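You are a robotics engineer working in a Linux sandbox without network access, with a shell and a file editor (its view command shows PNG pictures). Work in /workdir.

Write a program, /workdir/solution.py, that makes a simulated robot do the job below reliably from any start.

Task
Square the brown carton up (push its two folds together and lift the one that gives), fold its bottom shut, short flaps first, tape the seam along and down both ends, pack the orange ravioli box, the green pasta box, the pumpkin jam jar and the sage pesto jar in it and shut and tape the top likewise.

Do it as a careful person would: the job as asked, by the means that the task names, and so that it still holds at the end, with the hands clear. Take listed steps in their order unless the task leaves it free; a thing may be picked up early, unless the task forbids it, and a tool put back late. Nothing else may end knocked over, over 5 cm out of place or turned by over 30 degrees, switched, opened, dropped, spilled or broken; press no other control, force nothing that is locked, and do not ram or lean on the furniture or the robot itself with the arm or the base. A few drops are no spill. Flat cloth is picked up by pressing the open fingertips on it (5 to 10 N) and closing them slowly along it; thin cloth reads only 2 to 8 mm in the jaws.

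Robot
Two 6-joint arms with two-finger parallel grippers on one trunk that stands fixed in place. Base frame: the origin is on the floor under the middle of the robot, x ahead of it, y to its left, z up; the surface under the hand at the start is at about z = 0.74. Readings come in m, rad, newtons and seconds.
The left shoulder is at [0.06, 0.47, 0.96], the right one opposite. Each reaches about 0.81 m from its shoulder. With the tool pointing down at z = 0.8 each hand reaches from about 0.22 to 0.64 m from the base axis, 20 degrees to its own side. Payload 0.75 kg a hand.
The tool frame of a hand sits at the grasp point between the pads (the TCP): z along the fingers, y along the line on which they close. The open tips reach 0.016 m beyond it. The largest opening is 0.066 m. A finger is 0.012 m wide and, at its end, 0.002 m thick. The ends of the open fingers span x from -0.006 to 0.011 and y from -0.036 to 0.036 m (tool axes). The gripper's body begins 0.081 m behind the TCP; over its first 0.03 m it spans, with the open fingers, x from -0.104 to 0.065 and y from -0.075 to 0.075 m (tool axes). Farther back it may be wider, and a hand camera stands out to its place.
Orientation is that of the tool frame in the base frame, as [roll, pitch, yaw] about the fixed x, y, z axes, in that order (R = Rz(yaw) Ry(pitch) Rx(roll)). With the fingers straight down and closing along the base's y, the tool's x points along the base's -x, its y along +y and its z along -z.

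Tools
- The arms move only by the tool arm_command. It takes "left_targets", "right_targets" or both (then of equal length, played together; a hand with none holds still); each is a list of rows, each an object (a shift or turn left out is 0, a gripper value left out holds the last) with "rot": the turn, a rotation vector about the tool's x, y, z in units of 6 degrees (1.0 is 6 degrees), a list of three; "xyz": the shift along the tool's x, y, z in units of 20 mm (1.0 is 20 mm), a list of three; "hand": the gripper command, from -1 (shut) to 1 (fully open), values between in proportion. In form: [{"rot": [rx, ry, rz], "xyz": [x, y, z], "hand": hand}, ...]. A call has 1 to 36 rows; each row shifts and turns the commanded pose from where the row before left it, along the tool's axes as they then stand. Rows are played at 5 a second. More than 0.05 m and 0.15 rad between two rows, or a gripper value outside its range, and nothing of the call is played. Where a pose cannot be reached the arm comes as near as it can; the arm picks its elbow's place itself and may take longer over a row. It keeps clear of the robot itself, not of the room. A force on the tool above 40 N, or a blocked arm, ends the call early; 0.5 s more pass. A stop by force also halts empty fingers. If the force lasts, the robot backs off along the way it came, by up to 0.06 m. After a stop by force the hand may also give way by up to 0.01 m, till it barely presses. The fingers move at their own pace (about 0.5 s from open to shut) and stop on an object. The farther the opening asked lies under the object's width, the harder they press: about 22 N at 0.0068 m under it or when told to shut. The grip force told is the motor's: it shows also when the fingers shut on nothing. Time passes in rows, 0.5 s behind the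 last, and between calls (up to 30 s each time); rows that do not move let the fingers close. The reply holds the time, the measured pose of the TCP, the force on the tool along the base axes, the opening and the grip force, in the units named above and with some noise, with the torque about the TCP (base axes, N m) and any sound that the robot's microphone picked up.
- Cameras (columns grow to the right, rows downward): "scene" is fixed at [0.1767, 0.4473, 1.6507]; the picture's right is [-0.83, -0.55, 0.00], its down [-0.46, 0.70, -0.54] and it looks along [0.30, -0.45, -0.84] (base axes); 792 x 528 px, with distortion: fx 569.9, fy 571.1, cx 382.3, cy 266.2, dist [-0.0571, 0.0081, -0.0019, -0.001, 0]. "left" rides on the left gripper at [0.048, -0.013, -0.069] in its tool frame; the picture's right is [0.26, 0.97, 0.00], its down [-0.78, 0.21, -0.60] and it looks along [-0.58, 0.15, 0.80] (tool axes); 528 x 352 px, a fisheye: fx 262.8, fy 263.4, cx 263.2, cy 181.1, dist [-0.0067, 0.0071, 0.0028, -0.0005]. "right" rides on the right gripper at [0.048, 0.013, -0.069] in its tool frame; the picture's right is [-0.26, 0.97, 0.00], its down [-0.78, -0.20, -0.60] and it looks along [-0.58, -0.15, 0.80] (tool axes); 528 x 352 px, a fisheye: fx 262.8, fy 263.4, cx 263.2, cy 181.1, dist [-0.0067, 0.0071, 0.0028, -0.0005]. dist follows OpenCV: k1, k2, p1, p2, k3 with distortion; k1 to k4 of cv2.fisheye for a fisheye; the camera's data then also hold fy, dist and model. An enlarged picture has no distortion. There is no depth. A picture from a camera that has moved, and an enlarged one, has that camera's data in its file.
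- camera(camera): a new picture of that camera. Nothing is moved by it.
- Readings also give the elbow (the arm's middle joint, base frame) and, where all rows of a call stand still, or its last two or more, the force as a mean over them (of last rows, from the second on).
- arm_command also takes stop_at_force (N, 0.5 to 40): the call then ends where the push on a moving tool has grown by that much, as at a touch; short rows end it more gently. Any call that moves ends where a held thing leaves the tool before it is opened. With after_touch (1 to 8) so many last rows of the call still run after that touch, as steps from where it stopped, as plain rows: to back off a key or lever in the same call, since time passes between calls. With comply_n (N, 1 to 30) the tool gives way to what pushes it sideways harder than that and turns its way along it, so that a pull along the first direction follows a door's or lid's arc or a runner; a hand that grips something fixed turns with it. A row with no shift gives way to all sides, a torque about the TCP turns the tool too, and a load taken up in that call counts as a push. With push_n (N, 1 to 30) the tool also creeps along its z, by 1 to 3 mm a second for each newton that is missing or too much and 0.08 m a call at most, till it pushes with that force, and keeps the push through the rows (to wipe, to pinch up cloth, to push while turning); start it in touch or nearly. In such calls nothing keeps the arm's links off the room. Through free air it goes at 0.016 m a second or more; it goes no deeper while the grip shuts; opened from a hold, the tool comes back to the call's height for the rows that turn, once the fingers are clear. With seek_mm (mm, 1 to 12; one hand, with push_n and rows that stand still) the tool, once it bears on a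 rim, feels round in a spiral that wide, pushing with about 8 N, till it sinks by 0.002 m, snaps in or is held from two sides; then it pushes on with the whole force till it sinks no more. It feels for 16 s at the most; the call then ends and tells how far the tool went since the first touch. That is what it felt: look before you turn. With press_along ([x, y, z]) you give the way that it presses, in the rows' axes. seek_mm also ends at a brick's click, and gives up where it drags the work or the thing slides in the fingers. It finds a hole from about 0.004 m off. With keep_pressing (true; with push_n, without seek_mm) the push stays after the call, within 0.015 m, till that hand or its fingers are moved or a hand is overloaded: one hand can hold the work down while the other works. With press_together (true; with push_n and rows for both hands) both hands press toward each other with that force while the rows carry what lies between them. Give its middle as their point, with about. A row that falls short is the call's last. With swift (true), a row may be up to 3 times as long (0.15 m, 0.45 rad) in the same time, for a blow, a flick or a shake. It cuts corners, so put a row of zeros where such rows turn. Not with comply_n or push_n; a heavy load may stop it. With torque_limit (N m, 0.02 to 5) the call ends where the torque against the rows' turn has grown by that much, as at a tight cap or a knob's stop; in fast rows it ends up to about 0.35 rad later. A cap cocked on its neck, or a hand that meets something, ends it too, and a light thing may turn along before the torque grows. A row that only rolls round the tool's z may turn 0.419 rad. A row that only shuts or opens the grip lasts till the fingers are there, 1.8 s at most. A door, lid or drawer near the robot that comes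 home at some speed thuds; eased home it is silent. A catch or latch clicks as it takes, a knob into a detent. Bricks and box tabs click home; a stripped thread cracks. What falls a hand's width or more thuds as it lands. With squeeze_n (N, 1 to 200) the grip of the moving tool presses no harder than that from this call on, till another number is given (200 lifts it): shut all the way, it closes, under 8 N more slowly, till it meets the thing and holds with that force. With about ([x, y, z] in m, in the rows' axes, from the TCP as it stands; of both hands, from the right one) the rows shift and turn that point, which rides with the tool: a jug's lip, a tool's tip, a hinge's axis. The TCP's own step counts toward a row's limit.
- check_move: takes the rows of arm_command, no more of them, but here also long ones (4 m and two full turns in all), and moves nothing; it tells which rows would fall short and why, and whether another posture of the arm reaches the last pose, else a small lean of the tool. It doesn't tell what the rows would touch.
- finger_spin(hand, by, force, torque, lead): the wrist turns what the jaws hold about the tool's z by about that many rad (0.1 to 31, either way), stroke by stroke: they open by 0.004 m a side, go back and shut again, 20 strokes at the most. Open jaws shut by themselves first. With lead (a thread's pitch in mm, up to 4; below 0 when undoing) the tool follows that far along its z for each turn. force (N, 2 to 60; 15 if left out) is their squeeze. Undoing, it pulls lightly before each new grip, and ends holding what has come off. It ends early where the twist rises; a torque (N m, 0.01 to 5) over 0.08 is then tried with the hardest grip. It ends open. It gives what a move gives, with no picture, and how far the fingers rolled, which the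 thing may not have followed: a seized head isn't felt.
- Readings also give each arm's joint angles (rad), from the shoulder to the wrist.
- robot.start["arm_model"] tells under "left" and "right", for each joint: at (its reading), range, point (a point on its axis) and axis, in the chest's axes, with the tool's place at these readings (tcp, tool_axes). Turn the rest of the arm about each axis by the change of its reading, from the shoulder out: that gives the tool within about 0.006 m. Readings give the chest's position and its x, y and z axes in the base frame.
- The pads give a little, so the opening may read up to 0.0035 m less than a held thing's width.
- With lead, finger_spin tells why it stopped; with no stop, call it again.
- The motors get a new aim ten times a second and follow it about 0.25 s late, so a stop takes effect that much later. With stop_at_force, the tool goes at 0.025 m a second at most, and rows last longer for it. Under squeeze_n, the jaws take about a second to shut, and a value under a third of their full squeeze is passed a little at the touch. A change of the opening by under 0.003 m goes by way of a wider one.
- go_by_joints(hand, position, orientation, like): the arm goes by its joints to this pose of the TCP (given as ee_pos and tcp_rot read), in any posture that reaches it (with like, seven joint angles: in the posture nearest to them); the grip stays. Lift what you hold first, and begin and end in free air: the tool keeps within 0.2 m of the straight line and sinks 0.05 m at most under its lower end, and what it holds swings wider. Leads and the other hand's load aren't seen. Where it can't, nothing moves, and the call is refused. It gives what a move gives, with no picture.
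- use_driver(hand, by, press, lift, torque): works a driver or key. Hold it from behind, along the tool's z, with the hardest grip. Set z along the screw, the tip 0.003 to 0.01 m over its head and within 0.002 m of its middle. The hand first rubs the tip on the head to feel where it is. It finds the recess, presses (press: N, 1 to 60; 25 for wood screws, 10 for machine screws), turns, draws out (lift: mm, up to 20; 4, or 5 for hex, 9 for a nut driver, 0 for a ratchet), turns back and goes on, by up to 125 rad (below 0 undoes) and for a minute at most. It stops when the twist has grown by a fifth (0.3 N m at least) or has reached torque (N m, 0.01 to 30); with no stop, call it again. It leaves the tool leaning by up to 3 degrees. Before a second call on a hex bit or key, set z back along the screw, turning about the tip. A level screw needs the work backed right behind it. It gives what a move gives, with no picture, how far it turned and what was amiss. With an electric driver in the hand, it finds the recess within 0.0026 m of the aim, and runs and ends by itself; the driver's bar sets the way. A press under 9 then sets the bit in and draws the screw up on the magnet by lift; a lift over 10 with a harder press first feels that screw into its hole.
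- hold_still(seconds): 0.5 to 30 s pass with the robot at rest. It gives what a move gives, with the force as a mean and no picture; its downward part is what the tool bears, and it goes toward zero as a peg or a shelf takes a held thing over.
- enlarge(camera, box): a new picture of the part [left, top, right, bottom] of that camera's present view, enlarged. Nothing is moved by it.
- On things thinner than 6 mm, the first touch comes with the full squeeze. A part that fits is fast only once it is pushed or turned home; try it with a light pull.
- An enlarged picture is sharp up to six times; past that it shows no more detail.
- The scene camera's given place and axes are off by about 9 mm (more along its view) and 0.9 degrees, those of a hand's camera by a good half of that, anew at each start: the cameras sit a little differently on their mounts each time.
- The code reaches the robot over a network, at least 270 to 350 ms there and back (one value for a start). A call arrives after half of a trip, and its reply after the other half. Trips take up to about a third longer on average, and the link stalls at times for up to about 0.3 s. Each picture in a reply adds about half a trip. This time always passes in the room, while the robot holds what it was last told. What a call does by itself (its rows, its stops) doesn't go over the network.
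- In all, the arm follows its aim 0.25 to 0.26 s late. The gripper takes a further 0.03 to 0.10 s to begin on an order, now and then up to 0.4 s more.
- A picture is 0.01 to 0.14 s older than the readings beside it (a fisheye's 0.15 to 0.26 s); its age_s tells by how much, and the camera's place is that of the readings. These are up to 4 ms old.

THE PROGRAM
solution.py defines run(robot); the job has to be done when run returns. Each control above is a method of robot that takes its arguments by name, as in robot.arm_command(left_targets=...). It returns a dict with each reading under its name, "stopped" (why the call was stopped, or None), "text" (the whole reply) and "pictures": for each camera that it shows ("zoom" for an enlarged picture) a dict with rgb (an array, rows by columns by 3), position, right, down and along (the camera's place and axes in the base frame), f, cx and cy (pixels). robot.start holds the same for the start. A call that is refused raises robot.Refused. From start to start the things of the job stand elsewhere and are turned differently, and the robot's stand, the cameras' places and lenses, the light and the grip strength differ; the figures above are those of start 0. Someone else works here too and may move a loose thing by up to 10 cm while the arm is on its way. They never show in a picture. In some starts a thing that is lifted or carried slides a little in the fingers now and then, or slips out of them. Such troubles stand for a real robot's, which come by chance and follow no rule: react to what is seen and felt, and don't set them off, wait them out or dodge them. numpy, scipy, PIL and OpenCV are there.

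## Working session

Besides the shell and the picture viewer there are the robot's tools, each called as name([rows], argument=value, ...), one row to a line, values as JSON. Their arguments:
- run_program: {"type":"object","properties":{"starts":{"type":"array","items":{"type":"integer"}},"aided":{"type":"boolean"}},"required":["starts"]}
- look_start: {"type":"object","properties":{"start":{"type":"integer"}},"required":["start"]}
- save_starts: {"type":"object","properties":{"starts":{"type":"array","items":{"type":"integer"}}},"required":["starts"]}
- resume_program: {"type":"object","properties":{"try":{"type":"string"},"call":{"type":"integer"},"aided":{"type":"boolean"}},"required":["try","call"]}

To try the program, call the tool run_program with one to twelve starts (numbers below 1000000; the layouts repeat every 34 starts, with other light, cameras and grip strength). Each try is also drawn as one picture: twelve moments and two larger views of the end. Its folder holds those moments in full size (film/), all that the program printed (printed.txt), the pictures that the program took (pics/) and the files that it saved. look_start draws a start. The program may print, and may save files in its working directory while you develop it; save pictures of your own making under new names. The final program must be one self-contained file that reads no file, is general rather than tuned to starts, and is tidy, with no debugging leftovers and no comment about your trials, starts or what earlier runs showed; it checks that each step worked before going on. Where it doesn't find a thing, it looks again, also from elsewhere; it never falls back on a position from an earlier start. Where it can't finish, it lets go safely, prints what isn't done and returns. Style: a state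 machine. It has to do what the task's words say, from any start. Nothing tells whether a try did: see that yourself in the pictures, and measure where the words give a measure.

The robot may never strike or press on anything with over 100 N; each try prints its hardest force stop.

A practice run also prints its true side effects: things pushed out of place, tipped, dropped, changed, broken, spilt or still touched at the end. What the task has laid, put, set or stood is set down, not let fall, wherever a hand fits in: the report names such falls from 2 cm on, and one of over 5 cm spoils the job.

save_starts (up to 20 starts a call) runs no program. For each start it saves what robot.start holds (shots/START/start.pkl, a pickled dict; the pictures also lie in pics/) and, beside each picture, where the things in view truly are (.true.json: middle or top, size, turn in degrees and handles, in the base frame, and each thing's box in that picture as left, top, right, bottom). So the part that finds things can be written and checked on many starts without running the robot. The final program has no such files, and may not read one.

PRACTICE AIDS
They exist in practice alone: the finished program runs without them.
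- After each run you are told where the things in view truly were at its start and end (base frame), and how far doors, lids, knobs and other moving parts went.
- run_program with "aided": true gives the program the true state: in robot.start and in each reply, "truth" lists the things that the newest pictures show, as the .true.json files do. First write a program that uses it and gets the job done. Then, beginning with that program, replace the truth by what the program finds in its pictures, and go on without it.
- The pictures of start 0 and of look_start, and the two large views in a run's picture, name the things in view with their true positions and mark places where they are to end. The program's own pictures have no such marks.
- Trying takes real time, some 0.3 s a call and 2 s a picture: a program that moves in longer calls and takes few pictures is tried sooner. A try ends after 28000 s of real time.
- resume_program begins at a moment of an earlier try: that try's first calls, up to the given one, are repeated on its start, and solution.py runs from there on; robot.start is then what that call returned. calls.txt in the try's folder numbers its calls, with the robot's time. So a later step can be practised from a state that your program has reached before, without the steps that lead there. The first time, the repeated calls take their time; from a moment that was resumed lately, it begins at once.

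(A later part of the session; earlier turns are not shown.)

```bash
cd /workdir && cat src/a_base.py
```

```text
"""Erect a flat carton, tape its bottom, pack four goods into it and tape its top.

The file has four parts: geometry, the arms, the eyes, and the job's state machine.
Lengths are in metres and forces in newtons; joint angles are in radians, all others in degrees.
"""
import cv2
import numpy as np
from scipy.optimize import least_squares
from scipy.spatial.transform import Rotation

# ------------------------------------------------------------------------------------ geometry

X, Y, Z = np.eye(3)
NONE = np.zeros(3)
TABLE = 0.74

LENGTH, WIDTH, HEIGHT, FLAP, CARD = 0.22, 0.15, 0.101, 0.075, 0.0035
LYING = TABLE + WIDTH / 2 + CARD            # height of the carton's middle: on a long wall,
ON_FLAPS = TABLE + FLAP + HEIGHT / 2        # on its open top flaps,
UPRIGHT = TABLE + CARD + HEIGHT / 2         # on its shut bottom


class Trouble(Exception):
    """A step did not work."""


def sin(degrees):
    return np.sin(np.radians(degrees))


def cos(degrees):
    return np.cos(np.radians(degrees))


def norm(vector):
    return np.linalg.norm(vector, axis=-1)


def unit(vector):
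    return np.asarray(vector, float) / norm(vector)


def level(vector):
    return np.array([vector[0], vector[1], 0.0])


def at_height(point, z):
    return np.array([point[0], point[1], z])


def heading(vector):
    return np.degrees(np.arctan2(vector[1], vector[0]))


def wrap(angle, period=360):
    return (angle + period / 2) % period - period / 2


def mix(a, b, s):
    return a + (b - a) * s


def ramp(s, begin, end):
    """0 up to begin, 1 from end on, linear between."""
    return float(np.clip((s - begin) / (end - begin), 0, 1))


def rotation(vector):
    return cv2.Rodrigues(np.asarray(vector, float))[0]


def turn(axis, degrees):
    return rotation(unit(axis) * np.radians(degrees))


def turn_between(a, b):
    """Rotation vector, in the axes a, that takes them to the axes b."""
    return Rotation.from_matrix(a.T @ b).as_rotvec()


def tool_axes(along, camera_side):
    along = unit(along)
    x = unit(camera_side - along * (along @ camera_side))
    return np.column_stack([x, np.cross(along, x), along])


def leaning(side, degrees):
    """Tool axes with the wrist leant from upright toward side, the camera under it."""
    return tool_axes(-Z * cos(degrees) - side * sin(degrees), side * cos(degrees) - Z * sin(degrees))


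class Place:
    """Middle and heading of a thing: u is its level axis at that heading, v the one to its left."""

    def __init__(self, middle, yaw):
        self.middle = np.array(middle, float)
        self.yaw = float(yaw)
        self.axes = turn(Z, yaw)
        self.u, self.v = self.axes[:, 0], self.axes[:, 1]

    def point(self, u=0.0, v=0.0, up=0.0):
        return self.middle + self.axes @ [u, v, up]

    def local(self, point):
        return (point - self.middle) @ self.axes

    def toward(self, other, s):
        return Place(mix(self.middle, other.middle, s), mix(self.yaw, other.yaw, s))

    def near(self, other, distance, degrees):
        return norm(level(self.middle - other.middle)) < distance and abs(self.yaw - other.yaw) < degrees


# ---------------------------------------------------------------------------------------- arms

TIP = np.array([0, 0, 0.016])               # the fingertips, in the tool's axes
OPEN = 0.066
WRIST = 0.1997                              # from the wrist to the TCP
FOREARM = 0.3
LONGEST = 0.586                             # from the shoulder to the wrist, short of a straight arm
LEAST_BEND = 0.16
UPPER_ARM = np.array([0.06, 0, 0.3])
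LOW = np.array([-3.054, -1.815, 0.035, -3.054, -1.8326, -3.054])
HIGH = np.array([3.054, 1.2217, 3.107, 3.054, 2.199, 3.054])
STIFFNESS = np.array([170, 265, 227, 75, 37, 15.0])                 # N m for each radian of lag
FRICTION = np.array([0.003, 0.015, 0.008, 0.003, 0.005, 0.005])     # lag of a moving joint
FLANGE = turn(Y, -90) @ np.diag([-1.0, 1, -1])
FAST, EASY, SLOW = 0.04, 0.018, 0.007       # paces: the way made in one row


class Aim:
    """Where a hand's working point is to be, how the tool is turned, the force to put out, and the opening."""

    def __init__(self, point, axes, force=NONE, opening=None):
        self.point, self.axes, self.force = np.array(point, float), axes, np.array(force, float)
        self.opening = opening

    def moved(self, shift, force=NONE):
        return Aim(self.point + shift, self.axes, force, self.opening)

    def opened(self, opening):
        return Aim(self.point, self.axes, self.force, opening)

    def toward(self, other, s):
        axes = self.axes @ rotation(turn_between(self.axes, other.axes) * s)
        return Aim(mix(self.point, other.point, s), axes, mix(self.force, other.force, s), other.opening)


class Arm:
    """One arm: its kinematics, its readings, and what it was last told."""

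    def __init__(self, name):
        self.name = name
        self.side = 1 if name == "left" else -1
        self.shoulder = np.array([0.06, 0.47 * self.side, 0.96])
        self.work = TIP                     # the point that aims refer to, in the tool's axes
        self.sag = np.zeros(6)              # lag of the joints that is not friction
        self.drag = np.zeros(6)             # the way each joint last moved, -1 to 1

    def read(self, reply):
        self.tcp = np.array(reply[self.name + "_ee_pos"])
        self.axes = Rotation.from_euler("xyz", reply[self.name + "_tcp_rot"]).as_matrix()
        self.joints = np.delete(reply[self.name + "_joint angles"], 2)
        self.force = np.array(reply[self.name + "_force"])
        self.opening = reply[self.name + "_grip_width"]

    @property
    def point(self):
        return self.tcp + self.axes @ self.work

    def restart(self):
        """Take the measured pose as the commanded one, as the robot does after a stop."""
        self.sent = (self.tcp, self.axes)
        self.planned = self.joints
        self.aim = Aim(self.point, self.axes)

    def work_at(self, point):
        self.aim = self.aim.moved(self.aim.axes @ (point - self.work), self.aim.force)
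        self.work = point

    def chain(self, q):
        """TCP, tool axes, elbow, wrist and the six joint axes at the joint angles q."""
        base = rotation(-self.side * q[0] * Z)
        elbow = self.shoulder + base @ rotation(q[1] * Y) @ UPPER_ARM
        fore = base @ rotation((q[1] + q[2] - np.pi / 2) * Y)
        wrist = elbow + FOREARM * fore[:, 0]
        rolled = fore @ rotation(-self.side * q[3] * X)
        axes = rolled @ rotation(q[4] * Y) @ rotation(-self.side * q[5] * X) @ FLANGE
        hinges = [-self.side * Z, base[:, 1], base[:, 1], -self.side * fore[:, 0], rolled[:, 1],
                  -self.side * axes[:, 2]]
        return wrist + WRIST * axes[:, 2], axes, elbow, wrist, hinges

    def aim_at(self, q):
        tcp, axes = self.chain(q)[:2]
        return Aim(tcp + axes @ self.work, axes)

    def to_wrist(self, aim):
        return aim.point - aim.axes @ (self.work + WRIST * Z) - self.shoulder

    def stretch(self, aim):
        """Distance of the wrist from the shoulder."""
        return norm(self.to_wrist(aim))

    def forearm(self, aim):
        """The first three joints' angles for an aim, and the forearm's axes."""
        wrist = self.to_wrist(aim)
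        upper = norm(UPPER_ARM)
        span = min(norm(wrist), upper + FOREARM - 0.006)
        azimuth = np.arctan2(wrist[1], wrist[0])
        rise = np.arctan2(wrist[2], norm(wrist[:2]))
        up = rise + np.arccos((upper ** 2 + span ** 2 - FOREARM ** 2) / (2 * upper * span))
        shoulder = np.pi / 2 - up - np.arctan2(UPPER_ARM[0], UPPER_ARM[2])
        pitch = np.arctan2(upper * np.sin(up) - span * np.sin(rise), span * np.cos(rise) - upper * np.cos(up))
        return ([-self.side * azimuth, shoulder, pitch - shoulder + np.pi / 2],
                rotation(azimuth * Z) @ rotation(pitch * Y))

    def eased(self, aim):
        """The aim with the hand leant just so far that neither the elbow nor the wrist is straight."""
        for _ in range(40):
            wrist, fore = self.to_wrist(aim), self.forearm(aim)[1]
            hand = aim.axes[:, 2] @ fore
            if norm(wrist) > LONGEST:
                hinge = np.cross(aim.point - self.shoulder, wrist)
            elif norm(hand[1:]) < LEAST_BEND:
                hinge = np.copysign(1, hand[1]) * fore[:, 2]
            else:
                break
            aim = Aim(aim.point, turn(hinge, 1) @ aim.axes, aim.force, aim.opening)
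        return aim

    def postures(self, aim):
        """The joint angles for an aim, with the wrist bent either way."""
        aim = self.eased(aim)
        joints, fore = self.forearm(aim)
        hand = fore.T @ aim.axes @ FLANGE.T
        twist, roll = np.arctan2(hand[1, 0], -hand[2, 0]), np.arctan2(hand[0, 1], hand[0, 2])
        bend = np.arccos(np.clip(hand[0, 0], -1, 1))
        return [np.array([*joints, -self.side * wrap(twist + flip, 2 * np.pi), sign * bend,
                          -self.side * wrap(roll + flip, 2 * np.pi)]) for flip, sign in ((0, 1), (np.pi, -1))]

    def solve(self, aim, near):
        both = [near + wrap(q - near, 2 * np.pi) for q in self.postures(aim)]
        return min(both, key=lambda q: np.abs(q - near).sum())

    def track(self, aims, q):
        """Joint angles along a row of aims, beginning near q."""
        path = []
        for aim in aims:
            q = self.solve(aim, q)
            path.append(q)

    def room(self, aims, q=None):
        """How far a row of aims keeps the arm from its joints' ends, from straight joints and from its own base."""
        path = self.track(aims, self.postures(aims[0])[0] if q is None else q)
        wrists = np.array([self.to_wrist(aim) for aim in aims])
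        return min((path - LOW).min(), (HIGH - path).min(), np.abs(path[:, 4]).min() - 0.2,
                   3 * (norm(wrists[:, :2]).min() - 0.12), 4 * (0.62 - norm(wrists).max()))

    def entry(self, aims):
        """The posture at the first aim from which the others can be followed, the usual one if it will do."""
        usual, flipped = self.postures(aims[0])
        return flipped if min(self.room(aims, flipped), 0.05) > self.room(aims, usual) + 0.1 else usual

    def jacobian(self, q):
        """How the working point shifts and the tool turns with each joint."""
        tcp, axes, elbow, wrist, hinges = self.chain(q)
        levers = tcp + axes @ self.work - np.array([self.shoulder, self.shoulder, elbow, wrist, wrist, wrist])
        return np.hstack([np.cross(hinges, levers), hinges]).T

    def row(self, q, aim):
        """The next row toward the joint angles q, led by the arm's lag and by the force of the aim."""
        self.drag = np.clip(self.drag + (q - self.planned) / 0.004, -1, 1)
        self.planned, self.aim = q, aim
        led = q + self.sag + FRICTION * self.drag + aim.force @ self.jacobian(q)[:3] / STIFFNESS
        tcp, axes = self.chain(np.clip(led, LOW + 0.01, HIGH - 0.01))[:2]
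        shift, spin = self.sent[1].T @ (tcp - self.sent[0]), turn_between(self.sent[1], axes)
        share = 1 / max(1, norm(shift) / 0.049, norm(spin) / 0.148)
        self.sent = (self.sent[0] + self.sent[1] @ shift * share, self.sent[1] @ rotation(spin * share))
        row = {"xyz": (shift * share / 0.02).tolist(), "rot": (np.degrees(spin * share) / 6).tolist()}
        if aim.opening is not None:
            row["hand"] = float(np.clip(2 * aim.opening / OPEN - 1, -1, 1))
        return row

    def adopt_wrist(self):
        """Near a straight wrist the robot may bend it the other way than planned."""
        if abs(self.joints[3] - self.planned[3]) > np.pi / 2:
            self.planned = self.solve(self.aim, self.joints)
            self.sag[3:] = 0

    def learn(self, gain):
        """Lead the joints further by what the arm fell short of its plan, but not along the force it puts out."""
        goal, weights = self.aim_at(self.planned), np.array([1, 1, 1, 0.2, 0.2, 0.2])
        push = self.aim.force / max(norm(self.aim.force), 1)
        short = goal.point - self.point
        miss = weights * np.concatenate([short - push * (push @ short), self.axes @ turn_between(self.axes, goal.axes)])
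        slope = weights[:, None] * self.jacobian(self.planned)
        step = np.linalg.solve(slope.T @ slope + 0.02 ** 2 * np.eye(6), slope.T @ miss)
        self.sag = np.clip(self.sag + gain * step, -0.1, 0.1)


class Rig:
    """Both arms, moved along paths. Where a pair is taken it is (left, right), None for a hand at rest."""

    def __init__(self, robot):
        self.robot = robot
        self.arms = self.left, self.right = Arm("left"), Arm("right")
        self.sounds = ""
        for arm in self.arms:
            arm.read(robot.start)
            arm.restart()

    def call(self, control, **arguments):
        reply = getattr(self.robot, control)(**arguments)
        if "left_ee_pos" in reply:
            for arm in self.arms:
                arm.read(reply)
        self.sounds += "".join(line for line in reply["text"].splitlines() if line.startswith("heard"))
        return reply

    def wait(self, seconds):
        parts = int(np.ceil(seconds / 30))
        for _ in range(parts):
            self.call("hold_still", seconds=max(0.5, seconds / parts))

    @staticmethod
    def smoothed(paths):
        """The paths with rows added where a joint would turn too fast."""
        joints = {arm: np.array([arm.planned] + [q for q, _ in path]) for arm, path in paths.items()}
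        largest = np.max([np.abs(np.diff(q, axis=0)).max(axis=1) for q in joints.values()], axis=0)
        parts = np.maximum(1, np.ceil(largest / 0.17)).astype(int)
        return {arm: [(mix(q[k], q[k + 1], (part + 1) / count), paths[arm][k][1])
                      for k, count in enumerate(parts) for part in range(count)] for arm, q in joints.items()}

    def play(self, paths, learn=0.0, **options):
        """Play rows of (joint angles, aim) for the arms in paths; False if the robot stopped early."""
        paths = self.smoothed(paths)
        for first in range(0, max(map(len, paths.values())), 36):
            targets = {arm.name + "_targets": [arm.row(*step) for step in path[first:first + 36]]
                       for arm, path in paths.items()}
            reply = self.call("arm_command", **targets, **options)
            if reply["stopped"] or "out of reach" in reply["text"]:
                for arm in paths:
                    arm.restart()
                return False
        for arm in paths:
            arm.adopt_wrist()
            arm.learn(learn)
        return True

    @staticmethod
    def timing(path, pace):
        """The values of s at which to take rows from path(s), a pair of aims for s from 0 to 1."""
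        marks = np.linspace(0, 1, 25)
        pairs = [path(s) for s in marks]
        costs = [max(max(norm(b.point - a.point) + norm(b.force - a.force) * 0.0012,
                         norm(turn_between(a.axes, b.axes)) * max(0.2, pace / 0.13))
                     for a, b in zip(*two) if a) for two in zip(pairs, pairs[1:])]
        spent = np.concatenate([[0], np.cumsum(costs) + 1e-9 * marks[1:]])
        return np.interp(np.linspace(0, spent[-1], max(2, int(np.ceil(spent[-1] / pace))) + 1)[1:], spent, marks)

    def follow(self, path, pace=EASY, **options):
        """Move along path(s), a pair of aims for s from 0 to 1."""
        pairs = [path(s) for s in self.timing(path, pace)]
        return self.play({arm: list(zip(arm.track(aims, arm.planned), aims))
                          for arm, aims in zip(self.arms, zip(*pairs)) if aims[0]}, **options)

    def insist(self, path, parts, pace=EASY, learn=0.7, **options):
        """Follow a path in parts, leading the arms further after each by what a load held them back."""
        return all(self.follow(lambda s: path((part + s) / parts), pace, learn=learn, **options)
                   for part in range(parts))

    def go(self, *pairs, pace=EASY, **options):
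        """Move in straight lines through pairs of aims."""
        stops = [[arm.aim if aim else None for arm, aim in zip(self.arms, pairs[0])], *pairs]

        def path(s):
            leg = min(int(s * len(pairs)), len(pairs) - 1)
            return [a and a.toward(b, s * len(pairs) - leg) for a, b in zip(stops[leg], stops[leg + 1])]
        return self.follow(path, pace, **options)

    def reach(self, *pairs, within=0.003, **options):
        """Move through free air, and make up for what is missing at the end."""
        done = self.go(*pairs, learn=1.0, **options)
        for _ in range(2):
            if done and any(aim and norm(arm.point - aim.point) > within for arm, aim in zip(self.arms, pairs[-1])):
                done = self.go(pairs[-1], learn=0.7)
        return done

    def swing(self, postures, openings=(None, None)):
        """Move through free air by the joints, to a pair of postures."""
        for arm, q in zip(self.arms, postures):
            if q is not None and q[4] * arm.planned[4] < 0:
                self.flip_wrist(arm, q)
        moves = [(arm, arm.planned, q, opening) for arm, q, opening in zip(self.arms, postures, openings)
                 if q is not None]
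        marks = self.timing(lambda s: [arm.aim_at(mix(begin, end, s)) for arm, begin, end, _ in moves], FAST)
        return self.play({arm: [(q, arm.aim_at(q).opened(opening)) for q in mix(begin, end, marks[:, None])]
                          for arm, begin, end, opening in moves}, learn=1.0)

    def flip_wrist(self, arm, q):
        tcp, axes = arm.chain(q)[:2]
        self.call("go_by_joints", hand=arm.name, position=tcp.tolist(), like=np.insert(q, 2, 0).tolist(),
                  orientation=Rotation.from_matrix(axes).as_euler("xyz").tolist())
        arm.restart()
        arm.sent = (tcp, axes)

    def enter(self, *pairs):
        """Swing to the first of some pairs of aims, in postures from which the others can be followed."""
        return self.swing([arm.entry(aims) if aims[0] else None for arm, aims in zip(self.arms, zip(*pairs))],
                          [aim and aim.opening for aim in pairs[0]])

    def grip(self, arm, opening, rows=4, **options):
        return self.play({arm: [(arm.planned, arm.aim.opened(opening))] * rows}, **options)

    def rise(self, z, arms=None, **options):
        """Lift the hands straight up till their working points are no lower than z."""
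        pair = [arm.aim.moved(Z * (z - arm.aim.point[2])) if arm in (arms or self.arms) and arm.aim.point[2] < z - 0.005
                else None for arm in self.arms]
        return not any(pair) or self.go(pair, pace=FAST, learn=1.0, **options)
```

```bash
cd /workdir && cat src/c_moves.py
```

```text
# ------------------------------------------------------------------------------- hands on the carton

CLEAR = 1.03                                # fingertips this high pass over everything on the table
SQUEEZE = 13
HALF = LENGTH / 2 + CARD                    # from the carton's middle to the outside of an end wall


def lifted(pair, height):
    return [aim and aim.moved(Z * height) for aim in pair]


def raised(pair, z=CLEAR):
    return [aim and aim.moved(Z * max(0, z - aim.point[2])) for aim in pair]


def samples(path, count=12):
    return [path(s) for s in np.linspace(0, 1, count + 1)]


def resting(arm):
    return Aim([0.27, 0.42 * arm.side, 1.05], leaning(-X, 0), opening=OPEN)


def diagonal(angle):
    """Distance between the two folds of the flat carton when its corners have opened to an angle."""
    return np.sqrt(LENGTH ** 2 + WIDTH ** 2 + 2 * LENGTH * WIDTH * cos(angle))


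def on_flat(flat, up, force=0.0):
    """A fingertip of each hand on the flat carton."""
    return [Aim(flat.point(0, along, 0.011 + up), leaning(np.sign(along) * flat.v, lean), -Z * force, 0.0)
            for along, lean in ((0.155, 25), (-0.09, 5))]


def on_folds(fold, v, angle, tilt, force):
    """Both hands on the folds of a carton opened to an angle, its left fold lifted by a tilt."""
    slope = angle - tilt
    crease = fold - v * LENGTH
    left = crease + v * LENGTH * cos(tilt) + Z * (LENGTH * sin(tilt) + 0.011 * ramp(angle, 40, 90))
    right = at_height(crease - v * (WIDTH * cos(slope) + 0.011),
                      TABLE + CARD + WIDTH * sin(slope) - mix(0.006, 0.014, ramp(angle, 10, 60)))
    push = unit(left - right) * force
    return (Aim(left, leaning(v, np.clip(slope - 33, 19, 52)), -0.6 * push, 0.04),
            Aim(right, leaning(-v, max(15, tilt - 30)), push, 0.04))


def on_ends(place, roll, gap=0.0, force=0.0):
    """The shut fingertips edge on against the end walls, rolled about the level line through a place."""
    pair = []
    for side, aside, skew in ((1, 8, 0), (-1, 26, -12)):
        slope = mix(22, 30, roll / 180) * cos(roll) - aside * sin(roll)
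        axes = turn(Z, skew) @ turn(place.v, roll) @ leaning(side * place.v, 90 - slope) @ turn(Z, 90)
        pair.append(Aim(place.point(0, side * (HALF + 0.001 + gap)), axes, -side * place.v * force, 0.0))
    return pair


def by_flap(place, tilt, slant, opening=None):
    """The right jaws across the edge of a long flap, which is level at a tilt of 0 and upright at 90."""
    axes = place.axes @ turn(Y, tilt) @ tool_axes([cos(slant), sin(slant), 0], -Y)
    return None, Aim(place.middle, axes, opening=opening)


def on_flap(hinge, inward, angle, radius, off):
    """A point off the outer face of a flap that is folded inward from upright by an angle."""
    return hinge + radius * (Z * cos(angle) + inward * sin(angle)) + off * (Z * sin(angle) - inward * cos(angle))


def on_short_flaps(box, angle, off):
    """The shut fingers on both short flaps, turned so that they pass between the long ones."""
    pair = []
    for side in (1, -1):
        axes = leaning(side * box.v, mix(32, 17, ramp(angle, 80, 145))) @ turn(Z, -90 * side)
        hinge = box.point(0, side * LENGTH / 2, HEIGHT / 2 - CARD)
        pair.append(Aim(on_flap(hinge, -side * box.v, angle, 0.044, off), axes, opening=0.0))
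    return pair


def on_near_corner(far, corner, gap=0.0):
    """The shut left fingertips on the left wall, near the corner that is opposite the middle of the far wall."""
    point = far.point(-0.13 * sin(corner), 0.13 * cos(corner) + HALF + gap, 0.025)
    return Aim(point, leaning(far.v, 42), opening=0.0), None


def on_long_flaps(box, angle, off):
    """One left fingertip on the far flap, and opposite it both right fingertips on the near one."""
    radius = mix(0.06, 0.05, ramp(angle, 30, 90))
    far = box.point(WIDTH / 2 + 0.034, mix(0.015, 0.035, ramp(angle, 60, 90)), HEIGHT / 2)
    near = box.point(-WIDTH / 2, 0.015, HEIGHT / 2)
    return (Aim(on_flap(far, -box.u, angle, radius, off), leaning(box.v, 50), opening=OPEN),
            Aim(on_flap(near, box.u, angle, radius, off), leaning(-box.u, 43), opening=OPEN))


def in_long_flaps(box, angle, off):
    """Fingertips on the inner faces of both long flaps, which are bent outward by an angle."""
    far, near = (on_flap(box.point(side * WIDTH / 2, 0.02, HEIGHT / 2), side * box.u, angle, 0.052, off)
                 for side in (1, -1))
    return Aim(far, leaning(box.v, 45), opening=0.0), Aim(near, leaning(-box.u, 0), opening=OPEN)


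def astride_seam(box, angle, off, force=0.0):
    """The left fingertips on both long flaps, near the left end of the seam."""
    radius = 0.052
    point = box.point(0, 0.07, HEIGHT / 2 + radius * cos(angle) + off)
    return Aim(point, leaning(box.v, 42), -Z * force, min(OPEN, WIDTH - 2 * radius * sin(angle))), None


def beside_seam(box, off, force=0.0):
    """The shut left fingers on the far flap, leant out of the tape gun's way."""
    point = box.point(0.052, 0.02, HEIGHT / 2 + CARD + off)
    return Aim(point, leaning(turn(Z, 50) @ box.u, 50), -Z * force, 0.0), None


class Hold:
    """How the tape gun sits in the right hand: its axes and its roller's middle, in the tool's axes."""

    def __init__(self, axes, roller):
        self.axes, self.roller = axes, np.array(roller, float)

    def aim(self, box, along, up, rake, push=0.0, lift=0.0):
        """The roller over the seam, up from the carton's top; the handle is raked forward by an angle."""
        nose = -Z * cos(rake) - box.v * sin(rake)
        gun = np.column_stack([nose, np.cross(-box.u, nose), -box.u])
        point = box.point(0, along, HEIGHT / 2 + CARD + up)
        return None, Aim(point, gun @ self.axes.T, box.v * push + Z * lift)
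```

```bash
cd /workdir && cat src/d_job.py
```

```text
# ----------------------------------------------------------------------------------------- the job

ROLLER = 0.012
PINCH = HEIGHT / 2 + FLAP - 0.022           # from the carton's middle to where a flap is pinched
PIVOT = 0.02                                # from the middle of an end wall toward the top, where it balances
WALL = HALF + ROLLER                        # from the carton's middle to the roller on an end wall
GUN_GRIP = np.array([-0.05, -0.0167, 0])    # on the handle, in the gun's axes
GUN_ROLLER = np.array([0.1415, -0.0505, 0])


class Job:
    """The state machine. Each state is a method that returns the name of the next one."""

    def __init__(self, robot):
        self.rig = Rig(robot)
        self.left, self.right = self.rig.arms
        self.eyes = Eyes(self.rig)
        self.state = "survey"
        self.box = None
        self.tries = {}

    def step(self):
        self.state = getattr(self, self.state)()

    def park(self):
        self.rig.rise(CLEAR)
        self.rig.enter([resting(arm) for arm in self.rig.arms])

    def work_place(self, z):
        return Place(at_height(self.spot, z), 45)

    # Squaring the carton up

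    def survey(self):
        self.park()
        self.flat = self.eyes.flat_carton()
        self.board = self.eyes.board()
        self.gun = None
        self.edge = self.eyes.table_edge(self.flat)
        self.spot = choose_spot(self.flat, self.board, self.edge)
        return "draw_near"

    def draw_near(self):
        """Slide the flat carton to where the left hand reaches its fold with ease."""
        rig, flat = self.rig, self.flat
        goal = choose_flat_place(rig, flat, self.board, self.edge)
        self.note("goal", goal.middle - flat.middle, goal.yaw - flat.yaw)
        if not flat.near(goal, 0.005, 1):
            above = on_flat(flat, 0.015)
            rig.enter(raised(above, 0.92), above, on_flat(goal, 0))
            rig.reach(above, pace=0.025)
            rig.go(on_flat(flat, 0), on_flat(flat, 0, 6), pace=SLOW)
            rig.insist(lambda s: on_flat(flat.toward(goal, s), 0, 6), 2, 0.01, learn=0)
            rig.go(on_flat(goal, 0.03), learn=1.0)
            self.park()
            self.flat = self.eyes.flat_carton()
            self.note("missed", self.flat.middle - goal.middle, self.flat.yaw - goal.yaw)
        return "square_up"

    def square_up(self):
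        """The left hand is the stop; the right one pushes its fold toward it and lifts till the carton gives."""
        rig, flat = self.rig, self.flat
        axes = leaning(flat.v, 19), leaning(-flat.v, 15)
        beside = [Aim(flat.point(0, side * (0.185 + gap), 0.012), hand, opening=0.04)
                  for side, gap, hand in zip((1, -1), (0.014, 0.018), axes)]
        rig.enter(raised(beside, 0.92), beside)
        rig.reach(lifted(beside, 0.02), beside, pace=0.025)
        rig.go([aim.moved(-0.012 * Z, -3 * Z) for aim in beside], pace=SLOW)
        left, right = self.left.point, self.right.point + 0.003 * Z
        rig.go((Aim(left, axes[0], -5 * Z), Aim(right + 0.001 * Z, axes[1])), pace=SLOW)
        right = right + flat.v * ((left - right) @ flat.v - 0.378)
        rig.go((None, Aim(right - 0.008 * flat.v, axes[1])), pace=SLOW, learn=1.0)
        rig.go((None, Aim(right, axes[1], 3 * flat.v)), pace=SLOW, learn=0.7)
        rig.go((Aim(left, axes[0], -9 * flat.v - 6 * Z), Aim(right, axes[1], 12 * flat.v)), pace=SLOW)
        push = np.clip(12 + 0.9 * (20 + self.right.force @ flat.v), 10, 28)
        rig.go((None, Aim(right, axes[1], push * flat.v)), pace=SLOW)
        self.note("span",push, self.left.point - left, self.right.point - right, self.left.force, self.right.force)
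        span = (self.left.point - self.right.point) @ flat.v
        right = right + flat.v * ((self.right.point - right) @ flat.v)

        def lifting(height, force=push):
            point = right + Z * height + flat.v * (span - np.sqrt(span ** 2 - height ** 2))
            return None, Aim(point, axes[1], force * unit(left - point))
        rig.go(lifting(0.03), lifting(0.06), lifting(0.09), pace=0.004)
        given = span - norm(self.left.point - self.right.point)
        self.note("given", given, self.right.point[2] - right[2], self.left.force, self.right.force)
        if given < 0.013:
            rig.go(lifting(0.05), lifting(0.005, 10), lifting(0.005, -10), pace=SLOW)
            raise Trouble("the carton did not open")
        fold = at_height(self.left.point, left[2] + 0.001)

        def opening(s):
            now = mix(42, 138, s)
            return on_folds(fold, flat.v, now, 53 * ramp(now, 50, 138), 3)
        rig.follow(lambda s: opening(0.55 * s), 0.012)
        self.note("mid")
        rig.insist(lambda s: opening(0.55 + 0.45 * s), 2, 0.012, learn=0.5)
        self.note("deep", norm(self.left.point - self.right.point))
        rig.wait(100)
        rig.insist(lambda s: on_folds(fold, flat.v, mix(138, 101, s), mix(53, 12, s), 2 * (1 - s)), 2, 0.01, learn=0.7)
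        self.note("back")
        rig.go((self.left.aim.moved(0.018 * flat.v - 0.004 * Z), None), pace=0.004)
        self.note("left off")
        rig.go((self.left.aim.moved(0.02 * flat.v + 0.03 * Z), self.right.aim.moved(-0.03 * flat.v)), pace=SLOW)
        rig.go((self.left.aim.moved(0.02 * flat.v + 0.04 * Z), self.right.aim.moved(-0.02 * flat.v + 0.04 * Z)),
               learn=1.0)
        self.box = Place(at_height(fold - flat.v * (HALF + 0.004), LYING), flat.yaw)
        return "stand_up"

    def stand_up(self):
        """Lift the carton by its upper bottom flap, and stand it on its top flaps."""
        rig = self.rig
        self.park()
        box, goal = self.eyes.carton(self.box), Place(at_height(self.spot - 0.03 * Y, ON_FLAPS), 15)
        top = WIDTH * sin(box.corner) + CARD
        grasp = Place(at_height(box.point(-PINCH, -WIDTH / 2 * cos(box.corner)), TABLE + top), box.yaw)
        end = Place(goal.point(WIDTH / 2, 0, PINCH), goal.yaw)

        def swung(s, slant):
            tilt = mix(15, 93, s)
            height = max(top + 0.018, 0.231 * sin(tilt - 6) + top * cos(tilt - 6) + 0.004 * s)
            place = Place(at_height(mix(grasp.middle, end.middle, s), TABLE + height), mix(box.yaw, end.yaw, ramp(s, 0.5, 1)))
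            return by_flap(place, tilt, slant)
        slant = max(range(0, 31, 6), key=lambda slant: self.right.room([swung(s, slant)[1] for s in np.linspace(0, 1, 9)]))
        before = by_flap(Place(grasp.point(-0.045, 0, 0.012), box.yaw), 15, slant, OPEN)
        rig.enter(lifted(before, 0.1), before, *samples(lambda s: swung(s, slant)))
        rig.reach(before, pace=0.025)
        rig.reach(by_flap(Place(grasp.point(up=0.004), box.yaw), 15, slant, OPEN))
        self.note("astride", slant)
        rig.go(by_flap(Place(grasp.point(0.003, 0, 0.018), box.yaw), 15, slant, 0.0), pace=0.003)
        self.pinch()
        rig.follow(lambda s: swung(0.5 * s, slant), learn=0.7)
        self.note("half", self.right.opening)
        rig.follow(lambda s: swung(0.5 + 0.5 * s, slant), learn=0.7)
        self.note("swung", self.right.opening)
        self.set_down(by_flap(end, 90, slant))
        self.box = goal
        return "true_up"

    def true_up(self):
        """Hold the far flap and push the near wall along, a little past square, for the corners spring back."""
        rig = self.rig
        self.park()
        box = self.box = self.eyes.carton(self.box)
        if box.corner > 87:
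            return "line_up"
        self.retry("square", 3)
        far = Place(box.point(WIDTH / 2 * sin(box.corner), -WIDTH / 2 * cos(box.corner)), box.yaw)
        grasp = by_flap(Place(far.point(0, -0.04, PINCH), far.yaw), 90, 0, OPEN)[1]
        beside = on_near_corner(far, box.corner, 0.03)[0]
        rig.enter((beside.moved(0.14 * Z + 0.02 * far.v), grasp.moved(0.07 * Z)), (beside, grasp))
        rig.reach((beside, grasp.moved(0.04 * Z)), (beside, grasp), pace=0.025)
        self.pinch()
        rig.insist(lambda s: on_near_corner(far, mix(box.corner - 10, 101, s)), 2, SLOW)
        self.note("pushed")
        rig.go(on_near_corner(far, 80, 0.02), pace=SLOW)
        self.note("left off")
        rig.grip(self.right, 0.04)
        self.box = Place(far.point(-WIDTH / 2), far.yaw)
        return "true_up"

    def retry(self, what, limit):
        self.tries[what] = self.tries.get(what, 0) + 1
        if self.tries[what] > limit:
            raise Trouble(f"no success with: {what}")

    def pinch(self):
        self.rig.grip(self.right, 0.0, 3)
        self.note("pinched", self.right.opening)

    def set_down(self, pair):
        self.rig.go(lifted(pair, -0.003), pace=SLOW)
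        self.note("down")
        self.rig.grip(self.right, 0.04)
        self.rig.rise(CLEAR)

    def shift(self, goal):
        """Move the standing carton to a goal by its near flap, unless it stands there."""
        rig = self.rig
        self.park()
        box = self.box = self.eyes.carton(self.box)
        if box.near(goal, 0.015, 6):
            return
        grasp, end = (by_flap(Place(place.point(-WIDTH / 2, 0, PINCH), place.yaw), 90, 0) for place in (box, goal))
        rig.enter((None, grasp[1].moved(0.07 * Z).opened(OPEN)), end)
        rig.reach(lifted(grasp, 0.04), grasp)
        self.pinch()
        rig.go(lifted(grasp, 0.018), lifted(end, 0.018), pace=0.01, learn=1.0)
        self.set_down(end)
        self.park()
        self.box = self.eyes.carton(goal)

    def line_up(self):
        self.shift(self.work_place(self.box.middle[2]))
        return "fold_short_flaps"

    # Shutting one end

    def fold_short_flaps(self):
        rig, box = self.rig, self.box
        deepest, seconds = (145, 35) if box.middle[2] > 0.83 else (132, 70)
        outside = on_short_flaps(box, 0, 0.028)
        rig.enter(raised(outside), outside, *samples(lambda s: on_short_flaps(box, deepest * s, 0), 36))
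        rig.reach(outside, pace=0.025)
        rig.insist(lambda s: on_short_flaps(box, 70 * ramp(s, 0.2, 1), mix(0.028, 0.004, ramp(s, 0, 0.3))), 2, 0.008)
        self.note("squared")
        if not rig.insist(lambda s: on_short_flaps(box, mix(70, deepest, s), 0.004), 3, 0.009):
            self.note("jam")
            raise Trouble("short flaps jam")
        self.note("bent")
        rig.wait(seconds)
        rig.follow(lambda s: on_short_flaps(box, mix(deepest, 92, s), 0.004 + 0.02 * s * s), 0.012, learn=1.0)
        return "fold_long_flaps"

    def fold_long_flaps(self):
        rig = self.rig
        self.park()
        box = self.box = self.eyes.carton(self.box)
        outside = on_long_flaps(box, 0, 0.028)
        rig.enter(raised(outside), outside, *samples(lambda s: on_long_flaps(box, 90 * s, 0)))
        rig.reach(outside, pace=0.025)
        if not rig.insist(lambda s: on_long_flaps(box, 90 * ramp(s, 0.1, 1), mix(0.028, 0.004, ramp(s, 0, 0.25))), 6, 0.009):
            self.note("jam")
            raise Trouble("long flaps jam")
        self.note("folded")
        rig.wait(8)
        rig.follow(lambda s: on_long_flaps(box, mix(90, 45, s), 0.004 + 0.025 * s * s), 0.012, learn=1.0)
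        return "fetch_gun"

    def fetch_gun(self):
        rig, right = self.rig, self.right
        self.park()
        self.box = self.eyes.carton(self.box)
        gun = self.gun = self.eyes.gun()
        grip = Aim(gun.point(*GUN_GRIP) - Z * (TIP[2] + 0.001), leaning(gun.u, 0), opening=0.05)
        posture = right.postures(grip.moved(0.16 * Z))[0]
        posture[5] = min(posture[5] % (2 * np.pi), 3.0)
        rig.swing((None, posture), (None, 0.05))
        self.gun_posture = posture
        self.gun_grip = grip = Aim(grip.point, right.aim.axes, opening=0.05)
        rig.reach((None, grip.moved(0.05 * Z)), pace=0.025)
        rig.reach((None, grip))
        rig.grip(right, 0.0, 5)
        rig.go((None, grip.moved(0.26 * Z).opened(None)), learn=1.0)
        self.note("gun up", right.opening)
        return "hold_flaps"

    def hold_flaps(self):
        rig, box = self.rig, self.box
        above = astride_seam(box, 50, 0.02)
        rig.enter(raised(above), above, astride_seam(box, 90, 0))
        rig.reach(above)
        rig.insist(lambda s: astride_seam(box, mix(50, 90, ramp(s, 0.2, 1)), mix(0.02, 0.007, ramp(s, 0, 0.3))), 3, SLOW)
        rig.go(astride_seam(box, 90, 0.007, 8), pace=SLOW)
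        return "tape_start"

    def roll(self, *stations):
        """Lead the roller through stations of (along, up, rake, push, lift), stopping at each for the tape to stick."""
        for station in stations:
            aim = self.hold.aim(self.box, *station)[1]
            self.rig.go((None, aim.moved(self.box.u * self.steer, aim.force)), pace=SLOW)
            self.steer = np.clip(self.steer + 0.6 * (aim.point - self.right.point) @ self.box.u, -0.02, 0.02)
            self.note(str([round(x * 1000) if abs(x) < 1 else round(x) for x in station]))

    def tape_start(self):
        rig, box = self.rig, self.box
        hold = self.hold = self.eyes.gun_in_hand()
        self.right.work_at(hold.roller)
        rig.enter(hold.aim(box, -WALL - 0.06, 0.02, -15))
        hold = self.hold = self.eyes.gun_in_hand()
        self.right.work_at(hold.roller)
        rig.reach(hold.aim(box, -WALL - 0.03, -0.055, -20), hold.aim(box, -WALL - 0.012, -0.055, -20))
        self.steer = 0.0
        self.roll((-WALL, -0.055, -20, 7), (-WALL, -0.035, -20, 7, 3), (-WALL, -0.015, -15, 7, 3),
                  (-WALL, 0.025, 0, 2, 4), (-0.106, 0.025, 18, 2, 2),
                  *[(along, ROLLER, 20, 2, -8) for along in (-0.106, -0.082, -0.058, -0.034)])
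        return "hold_beside"

    def hold_beside(self):
        rig, box = self.rig, self.box
        rig.go((self.left.aim.moved(0.05 * Z), None), pace=0.012, learn=1.0)
        rig.reach(beside_seam(box, 0.05), beside_seam(box, 0.015))
        rig.go(beside_seam(box, 0.004), beside_seam(box, 0.004, 14), pace=SLOW)
        return "tape_end"

    def tape_end(self):
        self.roll(*[(mix(-0.034, 0.108, s), ROLLER, mix(20, 58, s), 2, -8) for s in np.linspace(0, 1, 7)[1:]],
                  (WALL + 0.006, ROLLER, 66, 2), (WALL + 0.006, -0.008, 72, 0, -2),
                  *[(WALL, up, 72, -7) for up in (-0.008, -0.026, -0.044)])
        return "cut"

    def cut(self):
        self.roll((WALL + 0.03, -0.035, 60), (WALL + 0.06, 0.02, 45, 2), (WALL + 0.04, 0.06, 30))
        return "return_gun"

    def return_gun(self):
        """The gun hangs nose down in the jaws, and swings level as the nose comes to bear on the table."""
        rig, right, grip = self.rig, self.right, self.gun_grip
        rig.go((self.left.aim.moved(0.05 * Z), None), pace=0.012, learn=1.0)
        rig.rise(CLEAR, [self.left])
        rig.enter((resting(self.left), None))
        rig.rise(CLEAR - 0.03, [right])
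        right.work_at(TIP)
        rig.swing((None, right.solve(grip.moved(0.33 * Z), self.gun_posture)))
        self.note("over")
        rig.reach((None, grip.moved(0.17 * Z + 0.05 * self.gun.u).opened(None)))
        rig.go((None, grip.moved(0.1 * Z + 0.025 * self.gun.u).opened(None)), pace=0.01)
        self.note("nose")
        rig.go((None, grip.moved(0.04 * Z + 0.004 * self.gun.u).opened(None)), (None, grip.opened(None)), pace=0.01)
        self.note("laid")
        rig.grip(right, 0.05)
        rig.go((None, grip.moved(0.08 * Z)), learn=1.0)
        return "turn_over" if self.box.middle[2] > 0.83 else None

    def turn_over(self):
        """Take the carton between two fingertips, and roll both hands half a turn."""
        rig = self.rig
        self.park()
        box, goal = self.eyes.carton(self.box), Place(at_height(self.spot - 0.05 * Y, UPRIGHT), 45)
        first, last = Place(box.point(up=-PIVOT), box.yaw), Place(goal.point(up=PIVOT - 0.002), goal.yaw)

        def rolled(s, gap, force=SQUEEZE):
            place, high = first.toward(last, ramp(s, 0.15, 0.85)), min(ramp(s, 0, 0.15), 1 - ramp(s, 0.85, 1))
            return on_ends(Place(at_height(place.middle, mix(place.middle[2], 0.92, high)), place.yaw),
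                           180 * ramp(s, 0.1, 0.85), gap, force)
        wide = rolled(0, 0.03, 0)
        rig.enter(raised(wide), wide, *samples(lambda s: rolled(s, 0), 24))
        rig.reach(wide, rolled(0, 0.018, 0), pace=0.025)
        rig.call("camera", camera="left"); rig.call("camera", camera="right")
        rig.go(rolled(0, 0, 0), rolled(0, -0.003), pace=SLOW)
        gap = (self.left.point - self.right.point) @ box.v / 2 - HALF - 0.001
        self.note("clamped", gap, self.left.force, self.right.force)
        for part in range(4):
            if not rig.follow(lambda s: rolled((part + s) / 4, gap), 0.012, learn=0.6):
                raise Trouble("turning stopped")
            self.note("rolled", norm(self.left.point - self.right.point), self.left.force, self.right.force)
        rig.go(rolled(1, gap, 0), rolled(1, gap + 0.025, 0), pace=SLOW, learn=1.0)
        self.box = goal
        return "spread_flaps"

    def spread_flaps(self):
        """The hand is wider than the carton, so the long flaps are bent out of its way."""
        rig = self.rig
        self.park()
        box = self.box = self.eyes.carton(self.box)
        inside = in_long_flaps(box, 0, 0.022)
        rig.enter(raised(inside), inside, *samples(lambda s: in_long_flaps(box, 95 * s, 0)))
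        rig.reach(lifted(inside, 0.04), inside, pace=0.025)
        rig.insist(lambda s: in_long_flaps(box, 92 * ramp(s, 0.1, 1), mix(0.022, 0.002, ramp(s, 0, 0.2))), 4, 0.009)
        self.note("spread")
        rig.wait(4)
        rig.follow(lambda s: in_long_flaps(box, mix(92, 45, s), 0.002 + 0.02 * s * s), 0.012, learn=1.0)
        self.park()
        self.box = self.eyes.carton(self.box)
        return "fetch_item"


def outline(place, half_u, half_v):
    return np.array([place.point(a * half_u, b * half_v) for a, b in ((1, 1), (-1, 1), (-1, -1), (1, -1))])


def gap_between(one, other):
    """Width of the widest strip along a side that parts two rectangles; below zero where they overlap."""
    normals = [unit(level(corners[0] - corners[k])) for corners in (one, other) for k in (1, 3)]
    return max(max((one @ n).min() - (other @ n).max(), (other @ n).min() - (one @ n).max()) for n in normals)


def choose_spot(flat, board, edge):
    """Where to work on the standing carton: off the board, on the table, and in reach of both hands."""
    def cost(spot):
        gap = gap_between(outline(Place(spot, 45), WIDTH / 2 + CARD, HALF), outline(board, 0.1, 0.15))
        return (norm(spot - [min(0.38, flat.middle[0] + 0.01), -0.13, TABLE]) + 10 * max(0, 0.02 - gap)
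                + 5 * max(0, edge + 0.085 - spot[0]) + 3 * max(0, norm(spot[:2] - [0.06, 0.47]) - 0.7))
    return min((np.array([x, y, TABLE]) for x in np.arange(0.31, 0.415, 0.01) for y in np.arange(-0.2, -0.1, 0.01)),
               key=cost)


def choose_flat_place(rig, flat, board, edge):
    """The nearest place for the flat carton at which both hands get at its folds with ease."""
    def cost(place):
        gap = gap_between(outline(place, 0.126, 0.185), outline(board, 0.1, 0.15))
        room = gap_between(outline(Place(place.point(0, 0.185), place.yaw), 0.02, 0.02), outline(board, 0.1, 0.15))
        left = rig.left.stretch(Aim(place.point(0, 0.2), leaning(place.v, 19)))
        right = rig.right.stretch(Aim(place.point(0, -0.2), leaning(-place.v, 15)))
        return (norm(place.middle - flat.middle) + 0.003 * abs(place.yaw - flat.yaw) + 5 * max(0, left - 0.55)
                + 2 * max(0, 0.25 - right) + 0.015 * max(0, place.yaw - 18) + 6 * max(0, 0.02 - gap, 0.015 - room)
                + 3 * max(0, edge + 0.07 - place.middle[0]))
    others = [Place(flat.middle + [x, y, 0], flat.yaw + yaw) for x in np.arange(-0.09, 0.001, 0.015)
              for y in np.arange(-0.03, 0.061, 0.015) for yaw in range(-12, 31, 6)]
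    best = min(others, key=cost)
    return best if cost(best) < cost(flat) - 0.05 else flat
```

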